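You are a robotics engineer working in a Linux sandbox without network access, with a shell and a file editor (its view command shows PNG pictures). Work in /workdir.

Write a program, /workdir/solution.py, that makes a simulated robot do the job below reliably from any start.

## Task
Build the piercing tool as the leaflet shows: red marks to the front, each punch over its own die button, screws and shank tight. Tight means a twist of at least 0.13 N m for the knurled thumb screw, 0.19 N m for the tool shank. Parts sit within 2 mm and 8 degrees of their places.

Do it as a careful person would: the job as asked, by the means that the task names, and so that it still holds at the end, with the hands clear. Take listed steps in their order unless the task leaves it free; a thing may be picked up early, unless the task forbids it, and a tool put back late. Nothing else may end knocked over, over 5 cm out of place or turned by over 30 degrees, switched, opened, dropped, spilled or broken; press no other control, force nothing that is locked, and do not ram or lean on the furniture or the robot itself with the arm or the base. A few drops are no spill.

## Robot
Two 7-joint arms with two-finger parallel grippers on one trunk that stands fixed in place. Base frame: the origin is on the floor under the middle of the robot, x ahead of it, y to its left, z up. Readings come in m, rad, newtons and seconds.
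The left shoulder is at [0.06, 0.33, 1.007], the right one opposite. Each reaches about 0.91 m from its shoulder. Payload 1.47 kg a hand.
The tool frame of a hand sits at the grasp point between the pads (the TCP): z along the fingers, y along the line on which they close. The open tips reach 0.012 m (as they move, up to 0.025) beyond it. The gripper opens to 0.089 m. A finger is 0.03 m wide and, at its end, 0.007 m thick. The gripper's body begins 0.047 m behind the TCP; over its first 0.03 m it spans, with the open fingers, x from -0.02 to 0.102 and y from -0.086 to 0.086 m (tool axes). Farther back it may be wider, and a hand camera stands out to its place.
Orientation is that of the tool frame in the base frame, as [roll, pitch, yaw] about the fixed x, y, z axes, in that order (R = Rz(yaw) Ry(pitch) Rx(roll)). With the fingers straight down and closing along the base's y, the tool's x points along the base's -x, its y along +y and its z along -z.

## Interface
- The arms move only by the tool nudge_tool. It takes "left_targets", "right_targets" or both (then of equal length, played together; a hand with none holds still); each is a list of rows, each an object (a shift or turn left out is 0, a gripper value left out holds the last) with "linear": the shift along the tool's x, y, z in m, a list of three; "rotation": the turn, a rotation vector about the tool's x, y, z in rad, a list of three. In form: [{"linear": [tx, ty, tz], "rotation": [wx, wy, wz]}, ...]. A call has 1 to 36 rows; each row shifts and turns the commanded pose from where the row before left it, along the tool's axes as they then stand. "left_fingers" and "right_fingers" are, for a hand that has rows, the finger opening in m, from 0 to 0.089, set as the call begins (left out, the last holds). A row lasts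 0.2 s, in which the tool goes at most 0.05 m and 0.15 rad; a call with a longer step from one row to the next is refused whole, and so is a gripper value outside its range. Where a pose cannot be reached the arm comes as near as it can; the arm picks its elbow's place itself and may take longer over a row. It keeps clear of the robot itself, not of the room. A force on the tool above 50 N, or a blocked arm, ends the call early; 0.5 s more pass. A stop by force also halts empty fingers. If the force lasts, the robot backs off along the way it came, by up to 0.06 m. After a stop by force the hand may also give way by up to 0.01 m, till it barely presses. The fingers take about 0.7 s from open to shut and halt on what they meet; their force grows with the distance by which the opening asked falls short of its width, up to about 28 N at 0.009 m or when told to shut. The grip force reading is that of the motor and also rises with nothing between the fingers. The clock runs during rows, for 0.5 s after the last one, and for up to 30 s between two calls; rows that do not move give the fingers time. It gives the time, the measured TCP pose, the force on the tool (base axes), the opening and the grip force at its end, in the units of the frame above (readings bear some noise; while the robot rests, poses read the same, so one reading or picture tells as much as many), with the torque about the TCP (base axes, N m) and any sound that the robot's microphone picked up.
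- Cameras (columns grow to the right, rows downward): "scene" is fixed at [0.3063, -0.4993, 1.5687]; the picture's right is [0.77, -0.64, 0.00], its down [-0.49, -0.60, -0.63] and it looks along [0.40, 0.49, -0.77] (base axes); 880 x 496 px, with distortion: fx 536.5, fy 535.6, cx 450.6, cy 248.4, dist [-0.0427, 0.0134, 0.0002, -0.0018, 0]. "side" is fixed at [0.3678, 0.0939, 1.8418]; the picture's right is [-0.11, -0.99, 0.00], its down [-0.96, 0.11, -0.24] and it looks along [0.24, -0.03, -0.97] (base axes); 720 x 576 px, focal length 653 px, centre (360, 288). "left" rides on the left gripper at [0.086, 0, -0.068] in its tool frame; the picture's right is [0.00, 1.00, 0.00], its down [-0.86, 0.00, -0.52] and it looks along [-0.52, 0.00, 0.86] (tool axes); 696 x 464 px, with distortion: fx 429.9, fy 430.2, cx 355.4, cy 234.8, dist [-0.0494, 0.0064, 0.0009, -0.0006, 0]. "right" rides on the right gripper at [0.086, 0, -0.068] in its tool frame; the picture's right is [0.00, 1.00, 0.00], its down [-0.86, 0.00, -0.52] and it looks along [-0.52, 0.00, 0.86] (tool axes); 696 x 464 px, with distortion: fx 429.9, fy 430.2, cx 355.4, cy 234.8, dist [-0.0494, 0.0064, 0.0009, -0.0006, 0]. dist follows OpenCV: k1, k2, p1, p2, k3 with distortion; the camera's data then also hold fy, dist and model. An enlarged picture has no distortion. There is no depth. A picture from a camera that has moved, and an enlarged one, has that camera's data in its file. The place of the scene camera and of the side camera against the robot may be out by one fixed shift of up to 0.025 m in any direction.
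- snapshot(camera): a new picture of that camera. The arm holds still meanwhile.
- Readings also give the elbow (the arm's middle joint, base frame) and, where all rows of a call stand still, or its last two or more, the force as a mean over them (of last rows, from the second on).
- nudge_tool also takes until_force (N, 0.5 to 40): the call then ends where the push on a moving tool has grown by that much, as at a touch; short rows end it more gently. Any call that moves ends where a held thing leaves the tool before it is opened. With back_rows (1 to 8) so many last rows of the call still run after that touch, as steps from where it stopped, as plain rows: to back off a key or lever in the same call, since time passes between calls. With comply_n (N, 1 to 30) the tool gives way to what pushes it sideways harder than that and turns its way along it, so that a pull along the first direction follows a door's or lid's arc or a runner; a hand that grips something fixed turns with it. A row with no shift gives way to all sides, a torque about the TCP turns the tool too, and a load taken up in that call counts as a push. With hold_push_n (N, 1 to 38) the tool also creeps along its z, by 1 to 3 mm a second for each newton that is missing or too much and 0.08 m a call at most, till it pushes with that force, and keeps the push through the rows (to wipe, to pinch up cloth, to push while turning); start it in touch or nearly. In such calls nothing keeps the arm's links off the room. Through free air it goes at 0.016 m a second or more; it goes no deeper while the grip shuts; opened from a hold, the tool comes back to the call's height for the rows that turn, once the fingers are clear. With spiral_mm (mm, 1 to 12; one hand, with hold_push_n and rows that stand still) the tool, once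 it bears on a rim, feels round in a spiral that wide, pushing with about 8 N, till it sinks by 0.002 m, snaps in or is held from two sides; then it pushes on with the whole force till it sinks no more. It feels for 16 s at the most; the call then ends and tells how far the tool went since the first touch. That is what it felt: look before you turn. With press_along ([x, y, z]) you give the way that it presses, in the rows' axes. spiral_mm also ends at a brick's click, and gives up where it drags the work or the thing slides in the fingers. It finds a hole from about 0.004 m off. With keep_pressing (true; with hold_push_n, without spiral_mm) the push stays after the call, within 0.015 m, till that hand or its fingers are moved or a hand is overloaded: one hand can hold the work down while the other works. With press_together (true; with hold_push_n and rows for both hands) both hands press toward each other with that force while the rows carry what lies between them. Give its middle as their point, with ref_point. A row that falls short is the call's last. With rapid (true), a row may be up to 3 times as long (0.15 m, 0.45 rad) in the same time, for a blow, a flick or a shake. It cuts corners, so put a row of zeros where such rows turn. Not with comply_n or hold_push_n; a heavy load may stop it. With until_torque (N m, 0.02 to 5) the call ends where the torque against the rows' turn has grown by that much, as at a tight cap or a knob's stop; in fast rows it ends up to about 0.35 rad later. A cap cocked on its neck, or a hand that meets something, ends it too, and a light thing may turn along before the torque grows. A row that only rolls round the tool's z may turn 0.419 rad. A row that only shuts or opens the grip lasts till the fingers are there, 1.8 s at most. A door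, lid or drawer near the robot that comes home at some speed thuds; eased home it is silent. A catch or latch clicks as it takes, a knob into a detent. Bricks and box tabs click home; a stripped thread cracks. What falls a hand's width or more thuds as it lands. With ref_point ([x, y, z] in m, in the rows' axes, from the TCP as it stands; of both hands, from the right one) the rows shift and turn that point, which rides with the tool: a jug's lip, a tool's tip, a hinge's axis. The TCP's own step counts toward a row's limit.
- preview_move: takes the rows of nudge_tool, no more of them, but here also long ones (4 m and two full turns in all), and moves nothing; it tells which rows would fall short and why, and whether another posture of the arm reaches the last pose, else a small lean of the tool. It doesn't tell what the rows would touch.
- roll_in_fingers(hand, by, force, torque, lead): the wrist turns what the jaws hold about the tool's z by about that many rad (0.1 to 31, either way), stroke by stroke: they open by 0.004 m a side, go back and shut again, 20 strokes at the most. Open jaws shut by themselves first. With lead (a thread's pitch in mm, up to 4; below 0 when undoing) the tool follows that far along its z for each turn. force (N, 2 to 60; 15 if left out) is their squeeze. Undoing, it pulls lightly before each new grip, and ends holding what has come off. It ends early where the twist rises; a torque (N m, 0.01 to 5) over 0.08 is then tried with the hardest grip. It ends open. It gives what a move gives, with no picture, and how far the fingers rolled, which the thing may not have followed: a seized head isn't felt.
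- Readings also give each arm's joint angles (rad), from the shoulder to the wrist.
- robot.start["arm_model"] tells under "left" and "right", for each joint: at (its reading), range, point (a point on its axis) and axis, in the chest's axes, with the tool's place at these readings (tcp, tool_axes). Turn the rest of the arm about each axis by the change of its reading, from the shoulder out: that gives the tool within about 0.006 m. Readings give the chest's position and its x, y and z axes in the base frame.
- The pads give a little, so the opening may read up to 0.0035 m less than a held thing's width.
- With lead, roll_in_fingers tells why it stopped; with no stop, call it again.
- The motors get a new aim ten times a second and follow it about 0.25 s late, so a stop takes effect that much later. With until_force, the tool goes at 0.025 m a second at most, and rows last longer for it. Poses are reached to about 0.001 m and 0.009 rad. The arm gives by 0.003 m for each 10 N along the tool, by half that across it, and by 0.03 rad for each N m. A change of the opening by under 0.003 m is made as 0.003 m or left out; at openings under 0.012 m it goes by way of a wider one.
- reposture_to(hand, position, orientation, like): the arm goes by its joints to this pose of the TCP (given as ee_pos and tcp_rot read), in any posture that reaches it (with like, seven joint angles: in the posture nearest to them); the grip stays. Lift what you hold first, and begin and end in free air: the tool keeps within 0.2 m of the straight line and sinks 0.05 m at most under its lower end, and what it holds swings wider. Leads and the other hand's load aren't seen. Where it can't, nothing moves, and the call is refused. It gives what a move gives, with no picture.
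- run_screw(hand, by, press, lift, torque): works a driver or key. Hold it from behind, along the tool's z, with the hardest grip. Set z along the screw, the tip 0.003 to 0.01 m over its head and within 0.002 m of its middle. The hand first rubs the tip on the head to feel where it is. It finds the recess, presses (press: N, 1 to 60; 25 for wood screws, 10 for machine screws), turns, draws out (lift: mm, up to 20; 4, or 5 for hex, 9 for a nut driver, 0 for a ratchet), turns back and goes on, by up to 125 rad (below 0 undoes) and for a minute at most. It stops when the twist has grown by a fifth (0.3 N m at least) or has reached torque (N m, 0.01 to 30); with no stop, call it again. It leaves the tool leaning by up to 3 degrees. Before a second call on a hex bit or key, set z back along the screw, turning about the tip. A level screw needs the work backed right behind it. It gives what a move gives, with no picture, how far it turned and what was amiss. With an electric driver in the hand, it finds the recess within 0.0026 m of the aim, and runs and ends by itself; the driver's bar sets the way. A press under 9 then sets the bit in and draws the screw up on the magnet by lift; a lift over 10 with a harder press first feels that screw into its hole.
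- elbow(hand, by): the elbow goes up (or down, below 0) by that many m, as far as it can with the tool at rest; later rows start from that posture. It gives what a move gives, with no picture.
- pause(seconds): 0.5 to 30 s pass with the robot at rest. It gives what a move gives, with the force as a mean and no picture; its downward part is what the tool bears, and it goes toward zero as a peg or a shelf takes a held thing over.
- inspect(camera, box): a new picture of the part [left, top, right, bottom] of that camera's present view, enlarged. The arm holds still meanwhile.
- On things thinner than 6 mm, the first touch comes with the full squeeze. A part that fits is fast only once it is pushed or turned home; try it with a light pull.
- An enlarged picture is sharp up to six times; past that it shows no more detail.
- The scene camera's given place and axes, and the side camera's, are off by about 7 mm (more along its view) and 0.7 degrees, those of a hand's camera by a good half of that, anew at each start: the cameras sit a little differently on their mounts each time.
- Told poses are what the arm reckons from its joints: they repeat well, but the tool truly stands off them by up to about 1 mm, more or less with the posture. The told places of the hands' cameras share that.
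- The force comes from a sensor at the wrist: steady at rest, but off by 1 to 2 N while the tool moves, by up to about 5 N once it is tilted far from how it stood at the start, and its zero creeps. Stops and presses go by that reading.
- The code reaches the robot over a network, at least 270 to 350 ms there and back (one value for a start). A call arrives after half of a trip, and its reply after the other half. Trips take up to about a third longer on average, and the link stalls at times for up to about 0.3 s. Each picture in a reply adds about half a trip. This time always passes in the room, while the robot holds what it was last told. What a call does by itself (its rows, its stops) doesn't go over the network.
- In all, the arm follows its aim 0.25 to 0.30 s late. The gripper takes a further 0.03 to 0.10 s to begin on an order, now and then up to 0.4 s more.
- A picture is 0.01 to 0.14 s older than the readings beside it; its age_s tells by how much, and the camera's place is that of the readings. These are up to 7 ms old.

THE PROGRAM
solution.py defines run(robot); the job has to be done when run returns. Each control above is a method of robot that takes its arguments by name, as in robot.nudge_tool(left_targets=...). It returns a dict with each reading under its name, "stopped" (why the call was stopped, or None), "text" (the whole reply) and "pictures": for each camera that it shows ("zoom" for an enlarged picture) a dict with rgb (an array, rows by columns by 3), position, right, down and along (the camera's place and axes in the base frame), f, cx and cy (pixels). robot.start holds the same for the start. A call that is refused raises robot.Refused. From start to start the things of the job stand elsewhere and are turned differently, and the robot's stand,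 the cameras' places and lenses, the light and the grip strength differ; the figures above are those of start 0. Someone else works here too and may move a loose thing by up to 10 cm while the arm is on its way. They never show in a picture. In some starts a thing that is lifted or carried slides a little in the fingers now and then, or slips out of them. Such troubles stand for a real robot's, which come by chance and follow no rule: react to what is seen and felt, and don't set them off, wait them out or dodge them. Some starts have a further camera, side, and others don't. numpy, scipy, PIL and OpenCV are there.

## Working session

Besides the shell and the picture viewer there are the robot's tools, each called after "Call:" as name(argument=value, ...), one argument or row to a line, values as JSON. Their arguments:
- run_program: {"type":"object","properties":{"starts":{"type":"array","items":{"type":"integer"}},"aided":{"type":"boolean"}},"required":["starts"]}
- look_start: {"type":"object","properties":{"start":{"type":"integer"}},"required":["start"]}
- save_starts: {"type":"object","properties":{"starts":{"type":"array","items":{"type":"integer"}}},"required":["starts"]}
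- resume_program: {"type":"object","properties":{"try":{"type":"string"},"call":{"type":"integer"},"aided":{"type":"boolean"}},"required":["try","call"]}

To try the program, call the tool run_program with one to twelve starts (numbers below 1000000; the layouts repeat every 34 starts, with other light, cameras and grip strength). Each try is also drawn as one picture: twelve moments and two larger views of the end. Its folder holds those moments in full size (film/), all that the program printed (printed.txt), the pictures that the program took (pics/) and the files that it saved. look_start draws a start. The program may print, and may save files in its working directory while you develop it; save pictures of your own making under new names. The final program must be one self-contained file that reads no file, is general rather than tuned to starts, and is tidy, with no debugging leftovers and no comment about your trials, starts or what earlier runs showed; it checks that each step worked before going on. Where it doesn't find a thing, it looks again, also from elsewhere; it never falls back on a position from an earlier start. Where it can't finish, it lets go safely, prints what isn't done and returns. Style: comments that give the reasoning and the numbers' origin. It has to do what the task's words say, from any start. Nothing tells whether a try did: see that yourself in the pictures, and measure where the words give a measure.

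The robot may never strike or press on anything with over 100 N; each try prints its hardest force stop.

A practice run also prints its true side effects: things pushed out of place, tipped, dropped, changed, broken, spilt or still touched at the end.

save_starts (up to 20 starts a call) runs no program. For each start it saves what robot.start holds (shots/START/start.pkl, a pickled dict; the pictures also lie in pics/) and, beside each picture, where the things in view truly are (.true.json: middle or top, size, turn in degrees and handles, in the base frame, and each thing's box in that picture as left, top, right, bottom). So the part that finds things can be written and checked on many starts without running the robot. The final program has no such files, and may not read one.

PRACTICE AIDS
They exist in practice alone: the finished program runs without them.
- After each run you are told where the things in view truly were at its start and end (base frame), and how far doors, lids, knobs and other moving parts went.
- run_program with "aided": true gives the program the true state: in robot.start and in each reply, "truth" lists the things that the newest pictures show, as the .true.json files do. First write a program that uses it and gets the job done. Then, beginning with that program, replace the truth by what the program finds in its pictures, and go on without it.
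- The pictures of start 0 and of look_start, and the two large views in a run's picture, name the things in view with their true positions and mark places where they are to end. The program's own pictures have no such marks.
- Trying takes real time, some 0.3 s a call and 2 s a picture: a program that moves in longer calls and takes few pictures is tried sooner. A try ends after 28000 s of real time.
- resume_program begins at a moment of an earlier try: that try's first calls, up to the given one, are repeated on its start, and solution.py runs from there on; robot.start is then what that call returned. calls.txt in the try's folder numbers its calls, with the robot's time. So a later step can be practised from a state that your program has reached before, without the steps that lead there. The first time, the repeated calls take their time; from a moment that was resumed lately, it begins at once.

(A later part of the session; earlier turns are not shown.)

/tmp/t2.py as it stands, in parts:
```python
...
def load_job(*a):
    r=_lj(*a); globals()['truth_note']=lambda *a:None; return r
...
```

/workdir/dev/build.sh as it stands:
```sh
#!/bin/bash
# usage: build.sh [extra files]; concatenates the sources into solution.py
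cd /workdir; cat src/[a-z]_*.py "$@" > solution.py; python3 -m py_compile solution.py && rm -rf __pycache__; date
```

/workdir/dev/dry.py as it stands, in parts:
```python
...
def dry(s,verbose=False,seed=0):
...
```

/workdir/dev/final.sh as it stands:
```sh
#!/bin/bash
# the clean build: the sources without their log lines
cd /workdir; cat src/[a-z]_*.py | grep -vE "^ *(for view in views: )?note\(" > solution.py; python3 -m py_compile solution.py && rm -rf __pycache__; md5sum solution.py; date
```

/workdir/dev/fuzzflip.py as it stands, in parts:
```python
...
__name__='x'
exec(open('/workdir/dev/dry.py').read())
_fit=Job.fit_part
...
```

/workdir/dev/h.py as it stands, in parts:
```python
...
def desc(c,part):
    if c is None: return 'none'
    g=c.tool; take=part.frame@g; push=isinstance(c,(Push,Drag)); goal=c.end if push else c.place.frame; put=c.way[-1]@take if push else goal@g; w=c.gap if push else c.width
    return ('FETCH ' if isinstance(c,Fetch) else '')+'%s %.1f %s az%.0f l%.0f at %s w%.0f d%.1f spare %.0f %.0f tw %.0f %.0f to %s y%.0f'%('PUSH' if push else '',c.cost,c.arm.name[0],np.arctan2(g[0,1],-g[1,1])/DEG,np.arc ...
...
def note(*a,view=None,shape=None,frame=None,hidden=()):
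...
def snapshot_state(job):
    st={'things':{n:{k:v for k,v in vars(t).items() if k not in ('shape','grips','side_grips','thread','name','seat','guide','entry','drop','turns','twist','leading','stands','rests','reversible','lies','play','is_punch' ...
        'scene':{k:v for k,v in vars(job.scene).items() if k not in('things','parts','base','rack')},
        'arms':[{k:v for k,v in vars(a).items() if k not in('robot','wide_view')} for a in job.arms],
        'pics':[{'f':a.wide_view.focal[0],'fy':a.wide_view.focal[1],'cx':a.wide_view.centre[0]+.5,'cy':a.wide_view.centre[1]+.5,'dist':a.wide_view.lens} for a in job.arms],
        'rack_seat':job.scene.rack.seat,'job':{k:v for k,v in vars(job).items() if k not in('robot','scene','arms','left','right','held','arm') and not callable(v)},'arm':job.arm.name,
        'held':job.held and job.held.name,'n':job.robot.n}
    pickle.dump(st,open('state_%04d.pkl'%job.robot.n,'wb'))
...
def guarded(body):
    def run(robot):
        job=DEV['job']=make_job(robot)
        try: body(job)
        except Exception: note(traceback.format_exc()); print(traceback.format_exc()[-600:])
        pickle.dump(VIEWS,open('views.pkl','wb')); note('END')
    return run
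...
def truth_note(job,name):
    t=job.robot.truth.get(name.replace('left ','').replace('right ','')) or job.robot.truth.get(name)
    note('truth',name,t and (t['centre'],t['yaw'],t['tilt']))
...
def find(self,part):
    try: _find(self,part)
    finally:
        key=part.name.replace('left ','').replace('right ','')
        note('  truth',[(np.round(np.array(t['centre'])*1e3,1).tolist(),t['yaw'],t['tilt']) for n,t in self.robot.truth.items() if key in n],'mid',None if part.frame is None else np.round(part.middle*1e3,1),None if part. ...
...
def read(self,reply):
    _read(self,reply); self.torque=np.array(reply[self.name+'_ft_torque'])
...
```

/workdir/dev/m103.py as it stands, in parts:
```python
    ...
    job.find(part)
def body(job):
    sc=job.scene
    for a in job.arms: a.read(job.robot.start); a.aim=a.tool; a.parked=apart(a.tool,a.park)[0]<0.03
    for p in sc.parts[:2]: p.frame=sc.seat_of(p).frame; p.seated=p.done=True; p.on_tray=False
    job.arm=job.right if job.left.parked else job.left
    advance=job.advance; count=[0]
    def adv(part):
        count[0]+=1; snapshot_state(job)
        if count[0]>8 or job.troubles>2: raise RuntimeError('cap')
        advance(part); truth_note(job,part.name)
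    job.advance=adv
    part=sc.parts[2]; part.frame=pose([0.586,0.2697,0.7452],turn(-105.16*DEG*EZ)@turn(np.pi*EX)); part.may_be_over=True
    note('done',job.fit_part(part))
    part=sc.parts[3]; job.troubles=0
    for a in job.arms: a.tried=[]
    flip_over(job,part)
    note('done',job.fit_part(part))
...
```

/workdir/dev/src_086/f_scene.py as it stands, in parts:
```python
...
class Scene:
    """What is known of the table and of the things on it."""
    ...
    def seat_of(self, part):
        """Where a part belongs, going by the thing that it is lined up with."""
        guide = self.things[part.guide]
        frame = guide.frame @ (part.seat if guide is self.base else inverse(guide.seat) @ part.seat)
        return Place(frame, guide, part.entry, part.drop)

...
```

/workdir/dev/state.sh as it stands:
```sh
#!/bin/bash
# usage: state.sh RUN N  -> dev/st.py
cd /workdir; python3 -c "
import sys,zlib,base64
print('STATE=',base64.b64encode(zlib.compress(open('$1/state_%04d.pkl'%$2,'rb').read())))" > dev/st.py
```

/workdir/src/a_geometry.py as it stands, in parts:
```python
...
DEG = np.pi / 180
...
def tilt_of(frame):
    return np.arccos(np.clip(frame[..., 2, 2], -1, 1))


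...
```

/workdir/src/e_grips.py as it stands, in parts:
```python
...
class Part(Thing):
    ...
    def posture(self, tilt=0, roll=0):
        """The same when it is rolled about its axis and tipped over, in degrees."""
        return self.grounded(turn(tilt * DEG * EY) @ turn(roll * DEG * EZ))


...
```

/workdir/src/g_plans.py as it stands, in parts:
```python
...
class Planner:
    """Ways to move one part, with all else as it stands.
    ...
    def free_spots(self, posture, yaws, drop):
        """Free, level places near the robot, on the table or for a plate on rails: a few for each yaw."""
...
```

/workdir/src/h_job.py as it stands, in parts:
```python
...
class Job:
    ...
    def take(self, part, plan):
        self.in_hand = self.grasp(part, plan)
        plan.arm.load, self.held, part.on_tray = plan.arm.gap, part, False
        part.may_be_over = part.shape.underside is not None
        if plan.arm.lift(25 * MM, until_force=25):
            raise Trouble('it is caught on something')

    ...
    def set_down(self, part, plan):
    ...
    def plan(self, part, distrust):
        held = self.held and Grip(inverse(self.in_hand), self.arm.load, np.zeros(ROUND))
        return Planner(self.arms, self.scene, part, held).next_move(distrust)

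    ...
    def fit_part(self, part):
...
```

View /workdir/runs/087_start110/film.png

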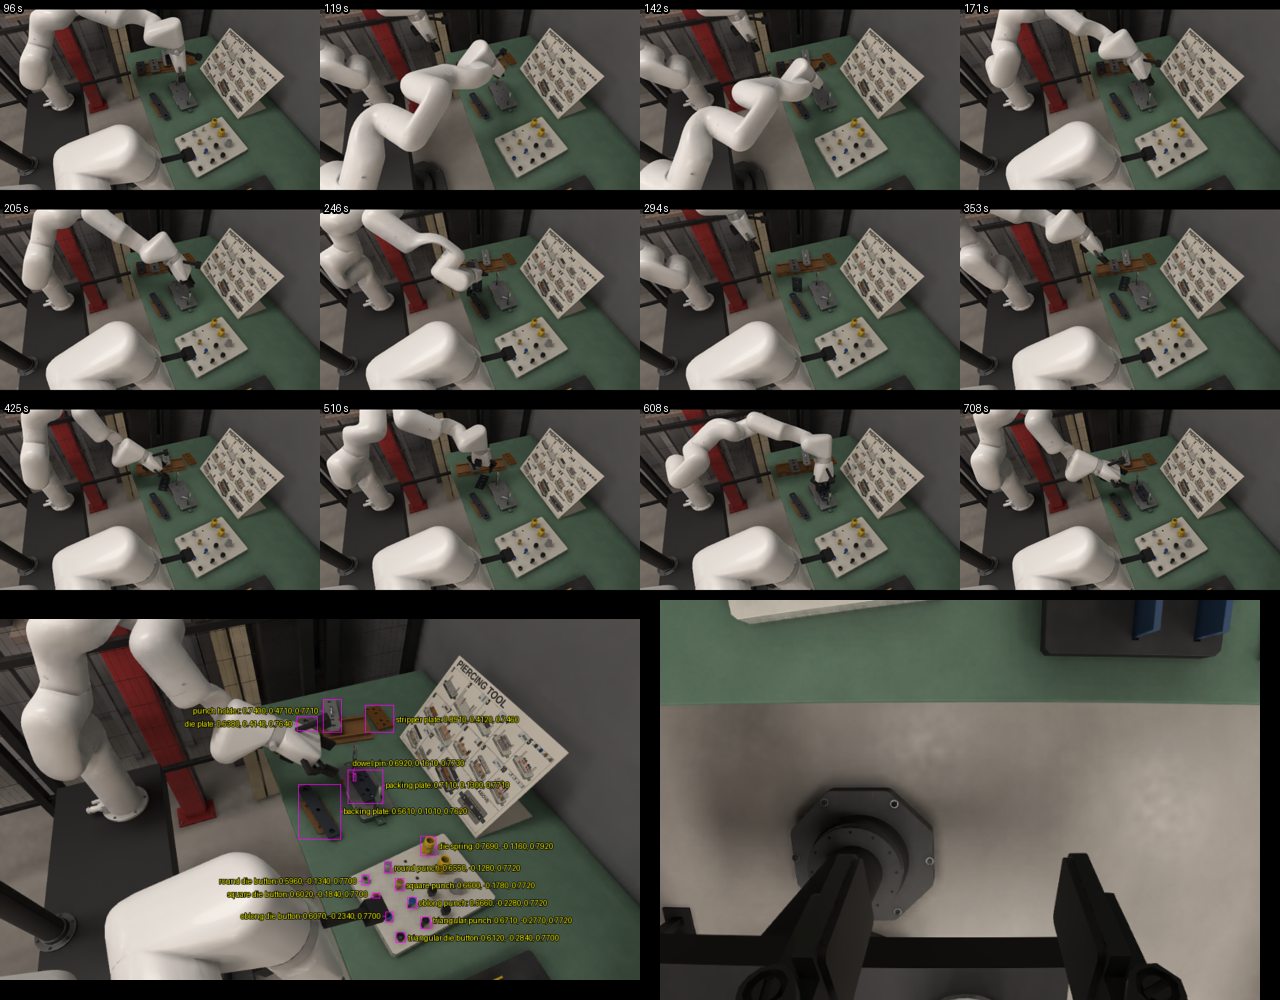

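```bash
cd /workdir; python3 - <<'E'
import cv2,numpy as np
r='runs/087_start110/'; q='runs/086_start110/'
fs=[q+'n0064_placed.jpg']+sorted(__import__('glob').glob(q+'n01*_wide.jpg'))[-1:]+[r+'n0069_seen.jpg',r+'n0074_wide.jpg',r+'n0120_guide.jpg',r+'n0137_wide.jpg']
ims=[cv2.resize(cv2.imread(f),(696,464)) for f in fs]
print(fs)
cv2.imwrite('v/pin087.png',np.vstack([np.hstack(ims[i:i+2]) for i in (0,2,4)]))
E
diff <(head -153 runs/086_start110/calls.txt) <(head -153 runs/087_start110/calls.txt) | head -20; cut -c1-160 runs/086_start110/log.txt | head -24
```

```text
['runs/086_start110/n0064_placed.jpg', 'runs/086_start110/n0143_wide.jpg', 'runs/087_start110/n0069_seen.jpg', 'runs/087_start110/n0074_wide.jpg', 'runs/087_start110/n0120_guide.jpg', 'runs/087_start110/n0137_wide.jpg']
53,153c53,153
< 53 124.0 s nudge_tool
< 54 125.3 s nudge_tool
< 55 126.8 s nudge_tool
< 56 128.3 s nudge_tool
< 57 128.7 s inspect
< 58 132.3 s nudge_tool
< 59 133.8 s nudge_tool
< 60 135.3 s nudge_tool
< 61 136.8 s nudge_tool
< 62 138.2 s nudge_tool
< 63 139.8 s nudge_tool
< 64 142.6 s nudge_tool
< 65 143.9 s nudge_tool
< 66 146.2 s nudge_tool
< 67 146.6 s inspect
< 68 152.1 s nudge_tool
< 69 157.2 s nudge_tool
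< 70 157.6 s inspect
< 71 159.5 s nudge_tool
38 left dowel pin  0.4 r az120 l30 at [ 0  0 32] w8 d0.0 spare 160 48 tw -26 11 to [692 161 749] y-0
41 seen [0.33 0.22 0.03] [ 0.03 -0.01  0.  ] 0.66
44 seen [-0.02  0.   -0.  ] [ 0.03 -0.01 -0.  ] 0.72
45 down [ 0.24 -0.83  0.25] [-0.02 -0.29 -0.28] [ 0.  -1.1 -0.1] None
46 shut [ 0.  -1.2 -0.1] 0.0079
49 held [ 0.45 -0.48 -0.28] [-0.59 -0.57  0.11] 0.66
49 guide [-0.16  0.19 -0.01] [-0.   -0.   -0.04] 0.77
54 held [-0.37  0.44  0.17] [ 0.53  0.34 -0.  ] 0.69
54 guide [-0.7   0.03 -0.27] [-0.   -0.   -0.04] 0.76
54 miss [-0.53  0.36 15.29] [0.4  0.51 0.02]
61 went to [-0.21  0.53 -0.1 ] [ 0.22 -0.05  0.09] [-1.1 -2.   2.7] None
64 placed [-0.03  0.23 -0.32] [-0.01 -0.05 -0.  ] 0.64 [np.float64(0.59), np.float64(0.47), np.float64(0.38)]
64 truth left dowel pin ([0.715, -0.172, 0.769], -84.0, 0)
64 done True
64 right dowel pin  1.1 l az50 l35 at [ 1  1 34] w8 d0.0 spare 38 140 tw -5 30 to [730  81 749] y-0
67 seen [0.6  0.81 0.01] [ 0.04  0.   -0.  ] 0.67
70 seen [ 0.33 -0.32  0.01] [ 0.04 -0.01 -0.01] 0.68
71 down [-0.41 -0.32  0.38] [-0.02 -0.04 -0.09] [ 0.5 -0.2 -0.5] None
72 shut [ 0.5 -0.3 -0.7] 0.0079
75 held [-0.2  -0.35 -0.19] [-0.33  0.13  0.06] 0.65
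75 guide [ 0.11  0.46 -0.14] [-0.   -0.   -0.05] 0.85
82 held [0.13 0.41 0.08] [ 0.4  -0.27 -0.01] 0.62
82 guide [ 0.03  0.23 -0.17] [-0.   -0.   -0.02] 0.88
82 miss [ 0.15  0.57 15.15] [ 0.15 -0.11  0.08]
```

View /workdir/v/pin087.png

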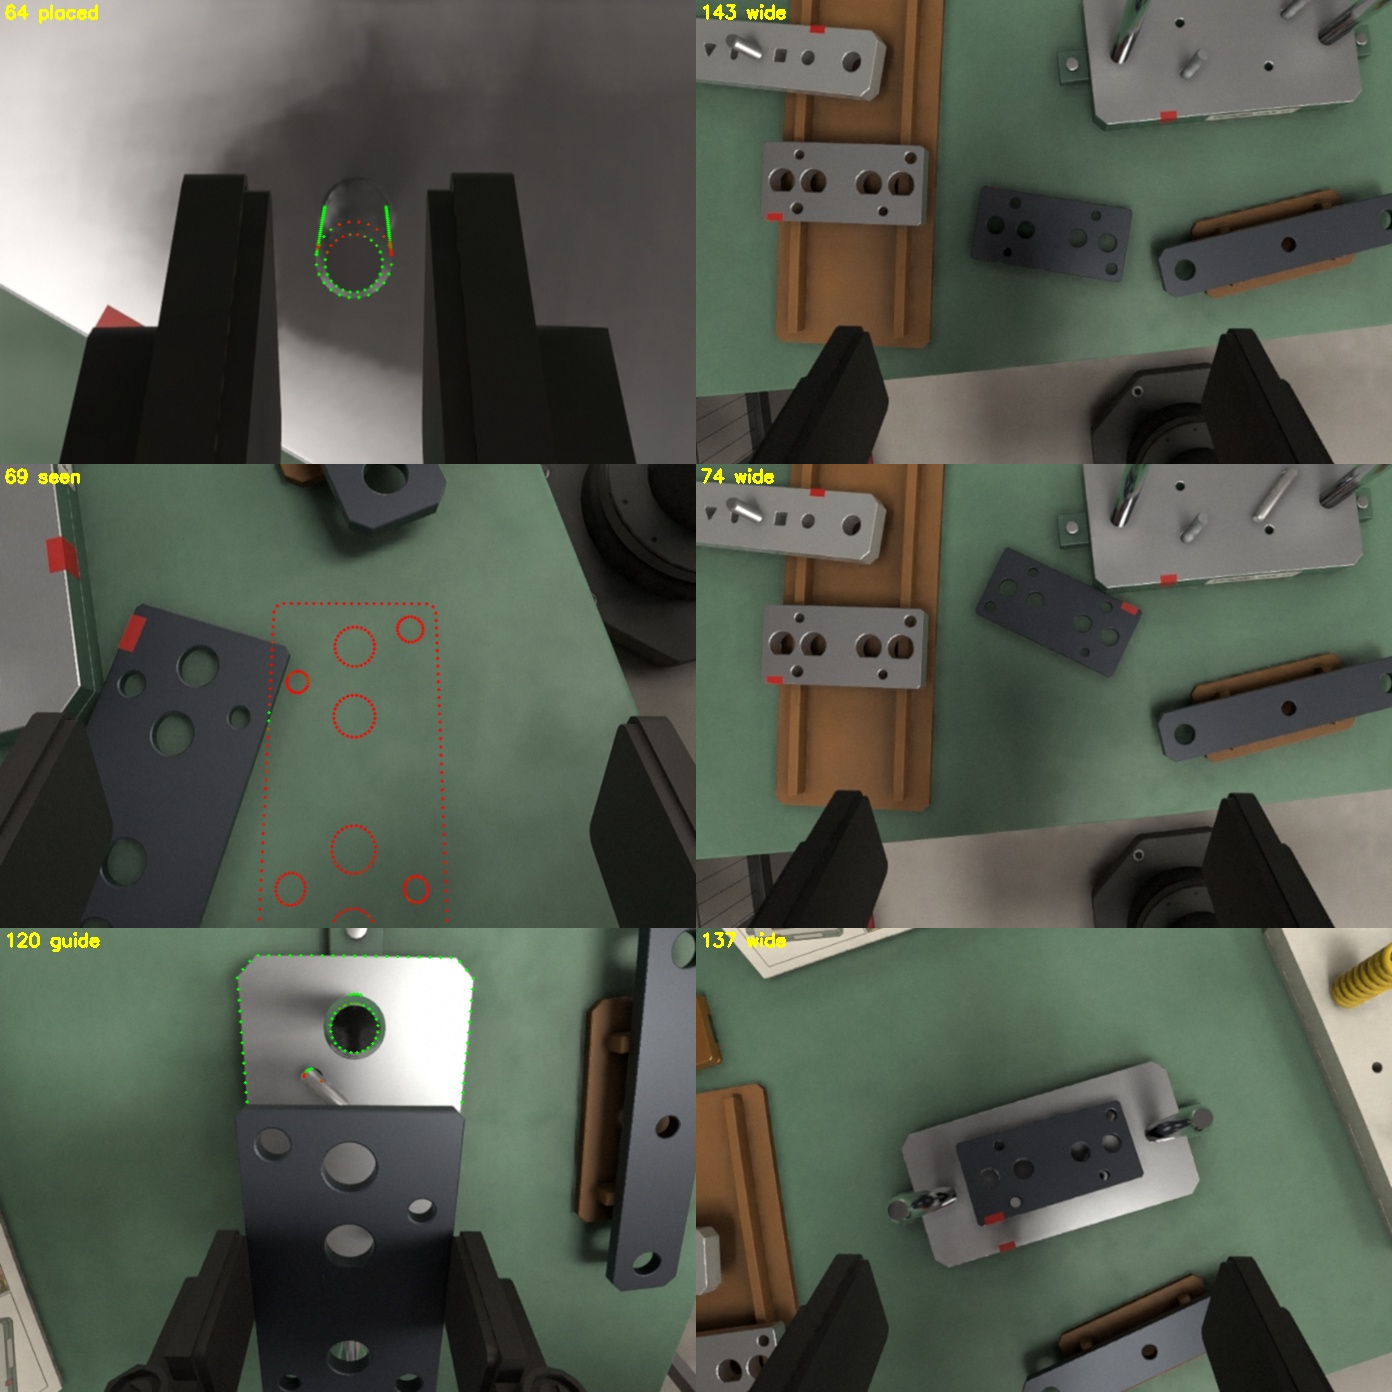

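```bash
cd /workdir; dev/state.sh runs/086_start110 38; cat > dev/m104.py <<'E'
def flip_over(job,part):
    sc=job.scene; init=Planner.__init__; seat_of=Scene.seat_of; fs_=Planner.free_spots
    pl=Planner(job.arms,sc,part); spots=list(pl.free_spots(part.posture(180),[75,105,255,285],0.0))
    spot=min(spots,key=lambda p:np.linalg.norm(p.frame[:2,3]-[0.6,sc.base.frame[1,3]+0.15]))
    def init2(s,arms,scene,p,held=None,choice=None):
        init(s,arms,scene,p,held,p.grips+p.side_grips+[held]*bool(held)); s.upright=False
    def fs2(s,posture,yaws,drop):
        if abs(posture[2,2])>0.5: return fs_(s,posture,yaws,drop)
        t=np.sign(posture[0,2])*(180-tilt_of(posture)/DEG)
        return (p._replace(frame=p.frame@part.flips[0]) for p in fs_(s,posture,yaws,drop))
    Planner.__init__=init2; Scene.seat_of=lambda s,p:spot if p is part else seat_of(s,p); Planner.free_spots=fs2
    try: plan=job.plan(part,0)
    finally: Planner.__init__=init; Scene.seat_of=seat_of; Planner.free_spots=fs_
    note('FORTH',desc(plan,part),fs(plan.place.frame))
    job.take(part,plan); job.set_down(part,plan); truth_note(job,part.name)
    if part.is_on_end: job.find(part)
def body(job):
    sc=job.scene
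    for a in job.arms: a.read(job.robot.start); a.aim=a.tool
    advance=job.advance; count=[0]
    def adv(part):
        count[0]+=1; snapshot_state(job)
        if count[0]>7 or job.troubles>1: raise RuntimeError('cap')
        advance(part); truth_note(job,part.name)
    job.advance=adv
    for part in sc.parts[2:4]:
        job.troubles=0
        for a in job.arms: a.tried=[]
        flip_over(job,part)
        note('done',job.fit_part(part))
run=guarded(body)
E
cat > /tmp/chk.py <<'E'
import sys; sys.argv=sys.argv[:1]; __name__='x'
exec(open('/workdir/dev/dry.py').read())
s=open('/workdir/dev/m104.py').read(); s=s[:s.index('def body')].replace("note('FORTH',desc(plan,part),fs(plan.place.frame))","print('FORTH',desc(plan,part),fs(plan.place.frame)); return")
exec(s)
job=load_job('runs/086_start110',38)
for p in job.scene.parts[2:4]: flip_over(job,p); p.frame=job.scene.seat_of(p).frame
E
python3 /tmp/chk.py 2>&1 | tail; dev/build.sh dev/st.py dev/h.py dev/m104.py
```

```text
FORTH  11.4 l az180 l45 at [-1  0  7] w56 d0.0 spare 249 87 tw -97 -62 to [579 217 797] y150 [579.4 217.2 796.9] yaw 60.00 tilt 95.00
FORTH  10.4 l az180 l30 at [-5  0  7] w56 d0.0 spare 172 66 tw -88 -62 to [578 214 797] y150 [577.6 214.2 796.6] yaw 60.00 tilt 90.00
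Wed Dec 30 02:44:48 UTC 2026
```

Call:
resume_program(
  try="083_start110",
  call=41,
  aided=true,
)

```text
start 110: the program ran to its end; ended at 314 s after 85 calls; force stops 0; side effects: none; picture: runs/088_start110/film.png
truly, at the start (base frame, m): packing plate middle [0.553, 0.427, 0.761], turned -98.0 degrees; die plate middle [0.638, 0.414, 0.764], turned -98.0 degrees; stripper plate middle [0.891, 0.412, 0.746], turned 90.0 degrees; punch holder middle [0.74, 0.471, 0.771], turned 75.0 degrees; backing plate middle [0.561, 0.101, 0.762], turned -82.0 degrees; round die button middle [0.596, -0.134, 0.77], turned -84.0 degrees; round punch middle [0.655, -0.128, 0.772], turned -84.0 degrees; square die button middle [0.602, -0.184, 0.77], turned -84.0 degrees; square punch middle [0.66, -0.178, 0.772], turned -84.0 degrees; oblong die button middle [0.607, -0.234, 0.77], turned -84.0 degrees; oblong punch middle [0.666, -0.228, 0.772], turned -84.0 degrees; triangular die button middle [0.612, -0.284, 0.77], turned -84.0 degrees; triangular punch middle [0.671, -0.277, 0.772], turned -84.0 degrees; dowel pin middle [0.71, -0.122, 0.769], turned -84.0 degrees; die spring middle [0.769, -0.116, 0.792], turned -84.0 degrees; dowel pin middle [0.715, -0.172, 0.769], turned -84.0 degrees
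truly, at the end (base frame, m): packing plate middle [0.712, 0.13, 0.765], turned -90.0 degrees; die plate middle [0.641, 0.413, 0.764], turned -98.0 degrees; stripper plate middle [0.891, 0.412, 0.746], turned 90.0 degrees; punch holder middle [0.74, 0.471, 0.771], turned 75.0 degrees; backing plate middle [0.561, 0.101, 0.762], turned -82.0 degrees; round die button middle [0.596, -0.134, 0.77], turned -84.0 degrees; round punch middle [0.655, -0.128, 0.772], turned -84.0 degrees; square die button middle [0.602, -0.184, 0.77], turned -84.0 degrees; square punch middle [0.66, -0.178, 0.772], turned -84.0 degrees; oblong die button middle [0.607, -0.234, 0.77], turned -84.0 degrees; oblong punch middle [0.666, -0.228, 0.772], turned -84.0 degrees; triangular die button middle [0.612, -0.284, 0.77], turned -84.0 degrees; triangular punch middle [0.671, -0.277, 0.772], turned -84.0 degrees; dowel pin middle [0.71, -0.122, 0.769], turned -84.0 degrees; die spring middle [0.769, -0.116, 0.792], turned -84.0 degrees; dowel pin middle [0.715, -0.172, 0.769], turned -84.0 degrees
^^^^^^^
  File "solution.py", line 1043, in lift
    return self.move(shifted(self.aim, EZ * height), **options)
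           ~~~~~~~~~^^^^^^^^^^^^^^^^^^^^^^^^^^^^^^^^^^^^^^^^^^^
  File "solution.py", line 1040, in move
    return self.follow(self.path(self.aim, goal, pace) + [goal], **options)
           ~~~~~~~~~~~^^^^^^^^^^^^^^^^^^^^^^^^^^^^^^^^^^^^^^^^^^^^^^^^^^^^^
  File "solution.py", line 2722, in follow
    return _follow(self,poses,fingers,**o)
  File "solution.py", line 1033, in follow
    raise Trouble('it slipped out of the fingers')
<run_path>.Trouble: it slipped out of the fingers
```

```bash
cd /workdir; cut -c1-200 runs/088_start110/log.txt | grep -v " sure "
```

```text
38 FORTH  11.4 l az180 l45 at [-1  0  7] w56 d0.0 spare 249 87 tw -97 -62 to [579 217 797] y150 [579.4 217.2 796.9] yaw 60.00 tilt 95.00
40 seen [ 0.26 -0.49  0.4 ] [-0.09  0.49  0.11] 0.88
43 seen [ 0.01 -0.33  0.02] [-0.43 -0.23  0.06] 0.89
44 down [-0.22  0.25 -0.46] [-0.02 -0.09 -0.  ] [-1.3  1.2  1.4] None
45 shut [-1.4  0.8  1.4] 0.056
49 held [-0.64  0.   -0.56] [-0.06 -0.84 -0.07] 0.82
51 set down [ 1.13  0.77 -0.14] [-0.22 -0.41  0.03] [-0.4 -1.6 -1.3] stopped in row 19 (l
56 wide [0.58 0.22]
57 suspect 0.8 [601.3 252.9 744. ] yaw 56.71 tilt 179.74
63 found 0.79 [601.3 252.7 744.6] yaw 56.80 tilt 180.00
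63   truth [([602.0, 253.0, 743.0], 57.0, 180)] mid [601.3 252.7 741.6] [ 0. -0. -1.]
63 truth packing plate ([0.602, 0.253, 0.743], 57.0, 180)
63 packing plate  15.9 l az180 l-50 at [ 7  0 -7] w56 d0.0 spare 221 94 tw -95 -61 to [582 222 796] y-30
65 seen [ 0.64 -0.42  0.41] [-0.71  0.12 -0.15] 0.82
68 seen [ 0.04 -0.12  0.06] [-0.04 -0.2  -0.05] 0.81
69 down [-0.37 -0.32 -0.59] [ 0.25  0.1  -0.13] [-1.   0.8  2.2] None
70 shut [0.1 1.2 3.8] 0.056
74 held [ 0.47 -0.07  1.24] [ 0.12 -0.83  0.19] 0.79
76 set down [-1.01  0.08 -1.03] [ 0.05 -0.55  0.17] [-0.3 -1.3 -0.6] stopped in row 20 (l
80 wide [0.58 0.22]
81 suspect 0.8 [600.9 253.5 737.3] yaw -120.78 tilt 1.27
87 found 0.78 [600.4 253.3 738.6] yaw -120.89 tilt 0.00
87   truth [([601.0, 254.0, 743.0], -121.0, 0)] mid [600.4 253.3 741.6] [0. 0. 1.]
87 truth packing plate ([0.601, 0.254, 0.743], -121.0, 0)
87 packing plate  4.7 l az0 l10 at [12  0  4] w56 d4.6 spare 165 53 tw 116 76 to [711 130 761] y-0
89 seen [-0.39  0.66 -0.57] [ 0.53 -0.02 -0.11] 0.83
92 seen [-0.19  0.02 -0.16] [ 0.21 -0.08 -0.03] 0.86
93 down [-0.39 -0.31  0.13] [ 0.21 -0.33 -0.03] [-0.1 -0.3  0. ] None
94 shut [ 0.9 -0.7  1.1] 0.056
98 held [ 0.13 -0.13 -1.15] [-0.12 -0.23  0.06] 0.72
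98 guide [-0.37  0.47 -0.1 ] [ 0.    0.   -0.01] 0.86
104 held [-0.16  0.02 -0.18] [-0.05  0.08  0.04] 0.72
104 guide [-0.78  0.46 -0.57] [ 0.   -0.   -0.06] 0.87
104 miss [ 0.1   0.41 37.95] [-0.07  0.13  0.06]
112 went to [0.1  0.27 4.65] [-0.04 -0.06  0.07] [-0.4 -0.6 -2.8] None
115 placed [ 0.42  1.04 -0.54] [ 0.02 -0.01 -0.03] 0.83 [np.float64(0.79), np.float64(0.79), np.float64(0.24), np.float64(0.13), np.float64(0.13)]
115 truth packing plate ([0.712, 0.13, 0.765], -90.0, 0)
115 done True
115 FORTH  10.4 l az180 l30 at [-5  0  7] w56 d0.0 spare 172 66 tw -88 -62 to [578 214 797] y150 [577.6 214.2 796.6] yaw 60.00 tilt 90.00
117 seen [ 0.95 -0.33  1.19] [-1.28  0.44  0.28] 0.92
120 seen [-0.   -0.07  0.27] [ 0.64 -0.51  0.09] 0.93
121 down [-0.46  0.3  -0.07] [0.12 0.09 0.31] [-0.6  1.2  0.6] None
122 shut [-0.1  1.6  0.8] 0.056
123 Traceback (most recent call last):
  File "solution.py", line 2710, in run
    try: body(job)
         ~~~~^^^^^
  File "solution.py", line 2766, in body
    flip_over(job,part)
    ~~~~~~~~~^^^^^^^^^^
  File "solution.py", line 2752, in flip_over
    job.take(part,plan); job.set_down(part,plan); truth_note(job,part.name)
    ~~~~~~~~^^^^^^^^^^^
  File "solution.py", line 2210, in take
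    if plan.arm.lift(25 * MM, until_force=25):
       ~~~~~~~~~~~~~^^^^^^^^^^^^^^^^^^^^^^^^^
  File "solution.py", line 1043, in lift
    return self.move(shifted(self.aim, EZ * height), **options)
           ~~~~~~~~~^^^^^^^^^^^^^^^^^^^^^^^^^^^^^^^^^^^^^^^^^^^
  File "solution.py", line 1040, in move
    return self.follow(self.path(self.aim, goal, pace) + [goal], **options)
           ~~~~~~~~~~~^^^^^^^^^^^^^^^^^^^^^^^^^^^^^^^^^^^^^^^^^^^^^^^^^^^^^
  File "solution.py", line 2722, in follow
    return _follow(self,poses,fingers,**o)
  File "solution.py", line 1033, in follow
    raise Trouble('it slipped out of the fingers')
<run_path>.Trouble: it slipped out of the fingers

123 END
```

```bash
cd /workdir; sed -n 120,150p dev/dry.py; export OMP_NUM_THREADS=1 OPENBLAS_NUM_THREADS=1; ls shots | sort -n | tr '\n' ' '; cat dev/lint.py; dev/final.sh; python3 dev/lint.py; diff dev/final_081.py solution.py
```

```text
        if FIND: find(part)
        if not job.fit_part(part): break
        if FIND: find(part)
    job.stand_clear()
    print(s,'done' if all(p.done for p in sc.parts) else 'FAILED','t %.0f'%r.t,r.calls,'ymax',r.ymax-job.left.fence,r.bad[-2:],'cpu %.0f'%(time.time()-t0)); print(*['    '+o for o in out[:60 if verbose else 12]],sep='\n',flush=True)
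FIND='find' in sys.argv
SLIDES=max([int(a[5:]) for a in sys.argv if a.startswith('slide')]+[0])
if __name__=='__main__':
    for s in sys.argv[1:]:
        if s.isdigit(): dry(int(s),'v' in sys.argv)
0 1 2 3 4 5 6 7 8 9 10 11 12 13 14 15 16 17 18 19 20 21 22 23 24 import ast,collections,builtins
src=open('/workdir/solution.py').read(); t=ast.parse(src)
loads=collections.Counter(n.id for n in ast.walk(t) if isinstance(n,ast.Name) and isinstance(n.ctx,ast.Load))
attrs=collections.Counter(n.attr for n in ast.walk(t) if isinstance(n,ast.Attribute) and isinstance(n.ctx,ast.Load))
defined=set(dir(builtins))
for n in ast.walk(t):
    if isinstance(n,ast.Name) and isinstance(n.ctx,ast.Store): defined.add(n.id)
    if isinstance(n,(ast.FunctionDef,ast.ClassDef)): defined.add(n.name)
    if isinstance(n,ast.arg): defined.add(n.arg)
    if isinstance(n,ast.ExceptHandler) and n.name: defined.add(n.name)
    if isinstance(n,ast.alias): defined.add(n.asname or n.name)
print('undefined',[k for k in loads if k not in defined])
for n in t.body:
    names=[a.asname or a.name for a in n.names] if isinstance(n,(ast.Import,ast.ImportFrom)) else [n.name] if isinstance(n,(ast.FunctionDef,ast.ClassDef)) else [x.id for x in ast.walk(n) if isinstance(x,ast.Name) and isinstance(x.ctx,ast.Store)]
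    for k in names:
        if not loads[k]: print('unused global',k)
for c in t.body:
    if isinstance(c,ast.ClassDef):
        for f in c.body:
            if isinstance(f,ast.FunctionDef) and not attrs[f.name] and not f.name.startswith('__'): print('unused method',f.name)
for n in ast.walk(t):
    if isinstance(n,ast.Attribute) and isinstance(n.ctx,ast.Store) and not attrs[n.attr]: print('unused attr',n.attr,n.lineno)
    if isinstance(n,ast.FunctionDef):
        L={x.id for x in ast.walk(n) if isinstance(x,ast.Name) and isinstance(x.ctx,ast.Load)}
        S={x.id for x in ast.walk(n) if isinstance(x,ast.Name) and isinstance(x.ctx,ast.Store)}|{a.arg for a in ast.walk(n) if isinstance(a,ast.arg)}
        u=S-L-{'_','self'}
        if u: print('unused local',n.name,u)
6e172642ad8fb8a498a961cb2158d6ec  solution.py
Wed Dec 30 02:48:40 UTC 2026
undefined []
10c10,11
< A part that has been moved, has slipped or has fallen is looked for and taken up anew.
---
> A part that has been moved, has slipped or has fallen is looked for, set the right way up
> and taken anew.
294a296
>     underside: the shape that it has from below, in the same frame.
297,298c299,300
<     def __init__(self, solids, loops, walls=(), mark=None, hue=GREY, lines=(), grain=()):
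<         self.solids, self.walls, self.hue, self.grain = solids, walls, hue, grain
---
>     def __init__(self, solids, loops, walls=(), mark=None, hue=GREY, lines=(), grain=(), underside=None):
>         self.solids, self.walls, self.hue, self.grain, self.underside = solids, walls, hue, grain, underside
323a326,328
>     def seen_from(self, eye):
>         return self.underside if self.underside and eye[2] < 0 else self
> 
350,354c355,362
< def plate(length, width, height, chamfer, holes, marked=True, solids=(), loops=(), hue=GREY):
<     faces = [(outline, height) for outline in [chamfered(length, width, chamfer)] + holes]
<     body = box((-length / 2, length / 2), (-width / 2, width / 2), (0, height))
<     return Shape([body, *solids], faces + list(loops),
<                  mark=(-47, 2.5 - width / 2, height) if marked else None, hue=hue)
---
> def plate(length, width, height, chamfer, holes, marked=True, solids=(), loops=(), hue=GREY, channel=0):
>     """channel: the depth of a groove along its underside, into which the holes on its middle line open."""
>     outline, sides = chamfered(length, width, chamfer), np.outer([length, width], [-0.5, 0.5])
>     below = [(outline, 0)] + [(hole, channel * (np.abs(hole[:, 1]).max() < width / 4)) for hole in holes]
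>     # An unmarked plate looks the same from both sides, and one with a stud cannot lie on its face.
>     underside = Shape([box(*sides, (channel, height))], below, hue=hue) if marked and not solids else None
>     return Shape([box(*sides, (0, height)), *solids], [(loop, height) for loop in [outline] + holes] + list(loops),
>                  mark=(-47, 2.5 - width / 2, height) if marked else None, hue=hue, underside=underside)
377c385
<                  hue=WARM)
---
>                  hue=WARM, channel=4)
522c530,532
<     points, tangents, loops = shape.edges(carry(inverse(frame), eye))
---
>     own_eye = carry(inverse(frame), eye)
>     shape = shape.seen_from(own_eye)
>     points, tangents, loops = shape.edges(own_eye)
664c674
<         screens = view.fingers + list(hidden_by)
---
>         screens, side = view.fingers + list(hidden_by), shape.seen_from(carry(inverse(frame), view.camera[:3, 3]))
666c676
<         for hue, points in ((shape.hue, shape.face), (RED, shape.mark)):
---
>         for hue, points in ((shape.hue, side.face), (RED, side.mark)):
734a745
>         shape = shape.seen_from(eye)
1115a1127,1136
> def flip_grips(width, height):
>     """Ways to hold a plate that is upside down or on end: from either face, with the whole range of leans.
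> 
>     It is turned over by two quarter turns of the hand, and stood on end between them.
>     """
>     return [grip for frame in (pose(), turned_about(pose(), EZ * height / 2 * MM, np.pi * EX))
>             for grip in grips(width, height, (0.7 * height, height + 3), ACROSS, (-30, -15, 0, 15, 30, 40, 50),
>                               (0, -8, 8, -16, 16, -24, 24), frame)]
> 
> 
1187a1209,1211
>         # Half turns about its long and its short axis, and whether it may have made one, as a plate that falls can.
>         self.flips = [turned_about(pose(), shape.middle, np.pi * axis) for axis in (EX, EY)]
>         self.may_be_over = False
1199a1224,1231
>     @property
>     def is_over(self):
>         return self.frame is not None and tilt_of(self.frame) > 135 * DEG
> 
>     @property
>     def is_on_end(self):
>         return self.is_plate and self.frame is not None and abs(tilt_of(self.frame) - 90 * DEG) < 3 * DEG
> 
1216,1217c1248,1250
<         Part('packing plate', PACKING, plate_grips(56, 6, (10, 7.5, 4.5)), (0, 0, 0), 'base', 35, 6),
<         Part('die plate', DIE, plate_grips(56, 13, (14, 11.5, 9)), (0, 0, 6), 'base', 29, 3),
---
>         Part('packing plate', PACKING, plate_grips(56, 6, (10, 7.5, 4.5)), (0, 0, 0), 'base', 35, 6, 1,
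>              flip_grips(56, 6)),
>         Part('die plate', DIE, plate_grips(56, 13, (14, 11.5, 9)), (0, 0, 6), 'base', 29, 3, 1, flip_grips(56, 13)),
1221c1254,1255
<         Part('stripper plate', STRIPPER, plate_grips(56, 12, (11, 8.5)), (0, 0, 19), 'base', 16, 2),
---
>         Part('stripper plate', STRIPPER, plate_grips(56, 12, (11, 8.5)), (0, 0, 19), 'base', 16, 2, 1,
>              flip_grips(56, 12)),
1310c1344,1348
<         """A small part's pose, with what a picture tells poorly taken from the hole or the ground that bears it."""
---
>         """A part's pose, with what a picture tells poorly taken from the hole or the ground that bears it."""
>         if part.is_plate:
>             flat = on_floor(frame, self.table) @ (part.flips[0] if frame[2, 2] < 0 else pose())
>             moves = carry(flat, part.shape.hull) - carry(frame, part.shape.hull)
>             return flat if np.abs(moves).max() < 3.5 * MM else frame
1341c1379
<         plates = [part for part in self.parts if part.is_plate and not part.seated]
---
>         plates = [part for part in self.parts if part.is_plate and not (part.seated or part.is_over)]
1425c1463,1466
<                 found = matches([Plan([view], self.table + height * MM)], part.shape, np.arange(0, 360, 4), 3)
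---
>                 plans, yaws = [Plan([view], self.table + height * MM)], np.arange(0, 360, 4)
>                 found = matches(plans, part.shape, yaws, 3)
>                 if part.may_be_over:
>                     found += matches(plans, part.shape, yaws, 2, pose(axes=turn(np.pi * EX)))
1448a1490
>             guesses += [suspect @ lean @ flip for lean, flip in product(LEANS, part.flips) if part.may_be_over]
1633a1676,1681
>         if part.shape.underside and not self.upright:
>             # A plate is turned over by way of either end; it may first have to be moved as it lies.
>             # One too thin to stand is leant a little past the upright, so that it comes down face up.
>             steep = 85 if part.shape.middle[2] < 4 * MM else 90
>             for tilt, fall in ((steep, 0), (-steep, 0), (180, drop)):
>                 yield from self.free_spots(part.posture(tilt), range(0, 360, 30), fall)
1653c1701,1702
<         supports = [scene.rack, scene.things['stand']] * part.is_plate
---
>         flat = bool(part.is_plate and abs(posture[2, 2]) > 0.5)
>         supports = [scene.rack, scene.things['stand']] * flat
1656,1658c1705,1712
<         points = np.unique(carry(posture, part.shape.skin) * [1, 1, 0], axis=0)
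<         # A part that can roll is left well inside the table's edge.
<         front, left = scene.base.frame[:2, 3] + [(10 if part.is_plate else 65) * MM - FRONT_EDGE, FENCE - 30 * MM]
---
>         skin = carry(posture, part.shape.skin)
>         if part.is_plate and not flat:
>             # It is given the room that it would take on its underside, too.
>             skin = np.vstack([skin, skin - skin[:, 2:] * posture[:3, 2]])
>         points = np.unique(skin * [1, 1, 0], axis=0)
>         outline = np.insert(cv2.convexHull(points[:, :2].astype(np.float32))[:, 0], 2, 0, 1)
>         # A part that can roll or topple is left well inside the table's edge.
>         front, left = scene.base.frame[:2, 3] + [(10 if flat else 65) * MM - FRONT_EDGE, FENCE - 30 * MM]
1662c1716
<             corners = spots[:, None] + carry(at_mm(yaw=yaw) @ posture, part.shape.hull)
---
>             corners = spots[:, None] + carry(at_mm(yaw=yaw), outline)
1669c1723
<                 places = places[support.rise(places, points[quarter], 0) > -MM] if part.is_plate else places
---
>                 places = places[support.rise(places, points[quarter], 0) > -MM] if flat else places
1841a1896,1900
>         if tilt_of(frame) > 45 * DEG:
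>             # Upside down it slides just the same; on end it would topple.
>             flip = self.part.flips[0]
>             return [plan._replace(tool=flip @ plan.tool, end=plan.end @ flip)
>                     for plan in (self.slides(frame @ flip) if self.part.is_over else [])]
2033a2093,2096
>         if part.is_on_end:
>             # From straight above it would be overlooked.
>             with suppress(Trouble):
>                 best = max(best, self.make_sure(part, part.frame), key=lambda match: match.score)
2047c2110
<         frame = best.frame if part.is_plate else scene.settled(part, best.frame)
---
>         frame = scene.settled(part, best.frame)
2052c2115
<         part.fallen |= tilt_of(frame) > 30 * DEG
---
>         part.fallen |= tilt_of(frame) > 30 * DEG and not part.is_plate
2097a2161,2163
>         if part.is_on_end and (score < 0.7 or apart(part.frame, frame)[0] > slack):
>             # It may be edge on or below the picture; the fingers will tell whether it still stands where it was left.
>             return
2133a2200
>         part.may_be_over = part.shape.underside is not None
2188c2255,2256
<         if part.fallen or tilt_of(place) > DEG:
---
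>         # A plate on end shows next to nothing from above; it is looked at on the way to the next grip.
>         if (part.fallen or tilt_of(place) > DEG) and not part.is_on_end:
```

```bash
cd /workdir; export OMP_NUM_THREADS=1 OPENBLAS_NUM_THREADS=1; awk 'length>120' solution.py | wc -l; grep -n "note(" solution.py | head -3; cp solution.py dev/final_089.py; cp -r src dev/src_089
(timeout 110 python3 dev/dry.py 0 2 4 8 12 20 22 24 > /tmp/dryA.txt 2>&1 &); timeout 110 python3 dev/dry.py 1 3 5 7 slide1 > /tmp/dryB.txt 2>&1; sleep 2; grep -hE "^[0-9]+ (done|FAILED)|Error|Traceback" /tmp/dryA.txt /tmp/dryB.txt | sed 's/{.*}//' | cut -c1-120
```

```text
0
0 done t 1045  ymax [-0.13 -0.15] [] cpu 22
2 done t 1041  ymax [-0.12 -0.13] [] cpu 24
4 done t 991  ymax [-0.16 -0.27] [] cpu 15
8 done t 1144  ymax [-0.17 -0.13] [] cpu 41
1 done t 1392  ymax [-0.12 -0.16] [] cpu 40
3 done t 1249  ymax [-0.12 -0.12] [] cpu 32
```

Call:
run_program(
  starts=[80,81,82],
)

```text
start 80: the program ran to its end; ended at 1853 s after 843 calls; force stops 0; side effects: none; picture: runs/089_start80/film.png
truly, at the start (base frame, m): packing plate middle [0.635, 0.375, 0.761], turned -100.0 degrees; die plate middle [0.719, 0.36, 0.764], turned -100.0 degrees; stripper plate middle [0.784, 0.278, 0.758], turned -102.0 degrees; punch holder middle [0.898, 0.349, 0.77], turned 170.0 degrees; backing plate middle [0.621, 0.147, 0.762], turned -119.0 degrees; round die button middle [0.62, -0.125, 0.77], turned -115.0 degrees; round punch middle [0.673, -0.15, 0.772], turned -115.0 degrees; square die button middle [0.599, -0.171, 0.77], turned -115.0 degrees; square punch middle [0.652, -0.195, 0.772], turned -115.0 degrees; oblong die button middle [0.578, -0.216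, 0.77], turned -115.0 degrees; oblong punch middle [0.632, -0.241, 0.772], turned -115.0 degrees; triangular die button middle [0.557, -0.262, 0.77], turned -115.0 degrees; triangular punch middle [0.611, -0.286, 0.772], turned -115.0 degrees; dowel pin middle [0.723, -0.173, 0.769], turned -115.0 degrees; die spring middle [0.778, -0.198, 0.792], turned -115.0 degrees; dowel pin middle [0.702, -0.218, 0.769], turned -115.0 degrees
truly, at the end (base frame, m): packing plate middle [0.711, 0.03, 0.765], turned -90.0 degrees; die plate middle [0.711, 0.03, 0.774], turned -90.0 degrees; stripper plate middle [0.711, 0.03, 0.787], turned -90.0 degrees; punch holder middle [0.711, 0.03, 0.835], turned -90.0 degrees; backing plate middle [0.711, 0.03, 0.842], turned -90.0 degrees; round die button middle [0.712, 0.073, 0.774], turned -90.0 degrees; round punch middle [0.711, 0.073, 0.812], turned -90.0 degrees; square die button middle [0.712, 0.05, 0.774], turned -91.0 degrees; square punch middle [0.711, 0.05, 0.812], turned -90.0 degrees; oblong die button middle [0.712, 0.01, 0.774], turned -91.0 degrees; oblong punch middle [0.711, 0.01, 0.812], turned -90.0 degrees; triangular die button middle [0.712, -0.013, 0.774], turned -91.0 degrees; triangular punch middle [0.711, -0.013, 0.812], turned -90.0 degrees; dowel pin middle [0.692, 0.061, 0.773], turned -88.0 degrees; die spring middle [0.711, 0.109, 0.79], turned -82.0 degrees; dowel pin middle [0.73, -0.019, 0.773], turned -104.0 degrees
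right thumb screw: it has moved in the fingers
The piercing tool is built.

start 81: the program ran to its end; ended at 1795 s after 781 calls; force stops 0; side effects: none; picture: runs/089_start81/film.png
truly, at the start (base frame, m): packing plate middle [0.602, 0.43, 0.761], turned -92.0 degrees; die plate middle [0.688, 0.427, 0.764], turned -92.0 degrees; stripper plate middle [0.774, 0.424, 0.764], turned -92.0 degrees; punch holder middle [0.758, 0.284, 0.757], turned -18.0 degrees; backing plate middle [0.596, 0.09, 0.762], turned -93.0 degrees; round die button middle [0.563, -0.106, 0.77], turned -85.0 degrees; round punch middle [0.622, -0.1, 0.772], turned -85.0 degrees; square die button middle [0.568, -0.155, 0.77], turned -85.0 degrees; square punch middle [0.627, -0.15, 0.772], turned -85.0 degrees; oblong die button middle [0.572, -0.205, 0.77], turned -85.0 degrees; oblong punch middle [0.631, -0.2, 0.772], turned -85.0 degrees; triangular die button middle [0.577, -0.255, 0.77], turned -85.0 degrees; triangular punch middle [0.636, -0.25, 0.772], turned -85.0 degrees; dowel pin middle [0.677, -0.095, 0.769], turned -85.0 degrees; die spring middle [0.737, -0.09, 0.792], turned -85.0 degrees; dowel pin middle [0.681, -0.145, 0.769], turned -85.0 degrees
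truly, at the end (base frame, m): packing plate middle [0.711, 0.13, 0.765], turned -90.0 degrees; die plate middle [0.711, 0.13, 0.774], turned -90.0 degrees; stripper plate middle [0.711, 0.13, 0.787], turned -90.0 degrees; punch holder middle [0.711, 0.13, 0.835], turned -90.0 degrees; backing plate middle [0.711, 0.13, 0.842], turned -90.0 degrees; round die button middle [0.712, 0.173, 0.774], turned -90.0 degrees; round punch middle [0.711, 0.172, 0.812], turned -84.0 degrees; square die button middle [0.712, 0.15, 0.774], turned -90.0 degrees; square punch middle [0.711, 0.15, 0.812], turned -90.0 degrees; oblong die button middle [0.712, 0.11, 0.774], turned -90.0 degrees; oblong punch middle [0.71, 0.11, 0.812], turned -88.0 degrees; triangular die button middle [0.713, 0.087, 0.774], turned -93.0 degrees; triangular punch middle [0.711, 0.087, 0.812], turned -90.0 degrees; dowel pin middle [0.692, 0.161, 0.773], turned -90.0 degrees; die spring middle [0.712, 0.208, 0.79], turned -91.0 degrees; dowel pin middle [0.73, 0.081, 0.774], turned -90.0 degrees
The piercing tool is built.

start 82: the program ran to its end; ended at 1874 s after 849 calls; force stops 0; side effects: none; picture: runs/089_start82/film.png
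truly, at the start (base frame, m): packing plate middle [0.571, 0.391, 0.761], turned -97.0 degrees; die plate middle [0.647, 0.195, 0.746], turned -105.0 degrees; stripper plate middle [0.742, 0.37, 0.764], turned -97.0 degrees; punch holder middle [0.816, 0.31, 0.774], turned 87.0 degrees; backing plate middle [0.551, 0.12, 0.762], turned -98.0 degrees; round die button middle [0.568, -0.241, 0.77], turned -67.0 degrees; round punch middle [0.623, -0.219, 0.772], turned -67.0 degrees; square die button middle [0.587, -0.288, 0.77], turned -67.0 degrees; square punch middle [0.642, -0.265, 0.772], turned -67.0 degrees; oblong die button middle [0.607, -0.334, 0.77], turned -67.0 degrees; oblong punch middle [0.661, -0.311, 0.772], turned -67.0 degrees; triangular die button middle [0.626, -0.38, 0.77], turned -67.0 degrees; triangular punch middle [0.68, -0.357, 0.772], turned -67.0 degrees; dowel pin middle [0.673, -0.198, 0.769], turned -67.0 degrees; die spring middle [0.729, -0.175, 0.792], turned -67.0 degrees; dowel pin middle [0.693, -0.244, 0.769], turned -67.0 degrees
truly, at the end (base frame, m): packing plate middle [0.711, 0.03, 0.765], turned -90.0 degrees; die plate middle [0.711, 0.029, 0.774], turned -90.0 degrees; stripper plate middle [0.711, 0.029, 0.787], turned -90.0 degrees; punch holder middle [0.711, 0.03, 0.835], turned -90.0 degrees; backing plate middle [0.711, 0.03, 0.842], turned -90.0 degrees; round die button middle [0.713, 0.073, 0.774], turned -90.0 degrees; round punch middle [0.711, 0.073, 0.812], turned -90.0 degrees; square die button middle [0.713, 0.05, 0.774], turned -93.0 degrees; square punch middle [0.711, 0.05, 0.812], turned -90.0 degrees; oblong die button middle [0.712, 0.009, 0.774], turned -90.0 degrees; oblong punch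 middle [0.711, 0.01, 0.812], turned -90.0 degrees; triangular die button middle [0.712, -0.014, 0.774], turned -88.0 degrees; triangular punch middle [0.711, -0.013, 0.812], turned -90.0 degrees; dowel pin middle [0.692, 0.061, 0.774], turned -91.0 degrees; die spring middle [0.711, 0.109, 0.79], turned -91.0 degrees; dowel pin middle [0.73, -0.019, 0.774], turned -96.0 degrees
The piercing tool is built.
```

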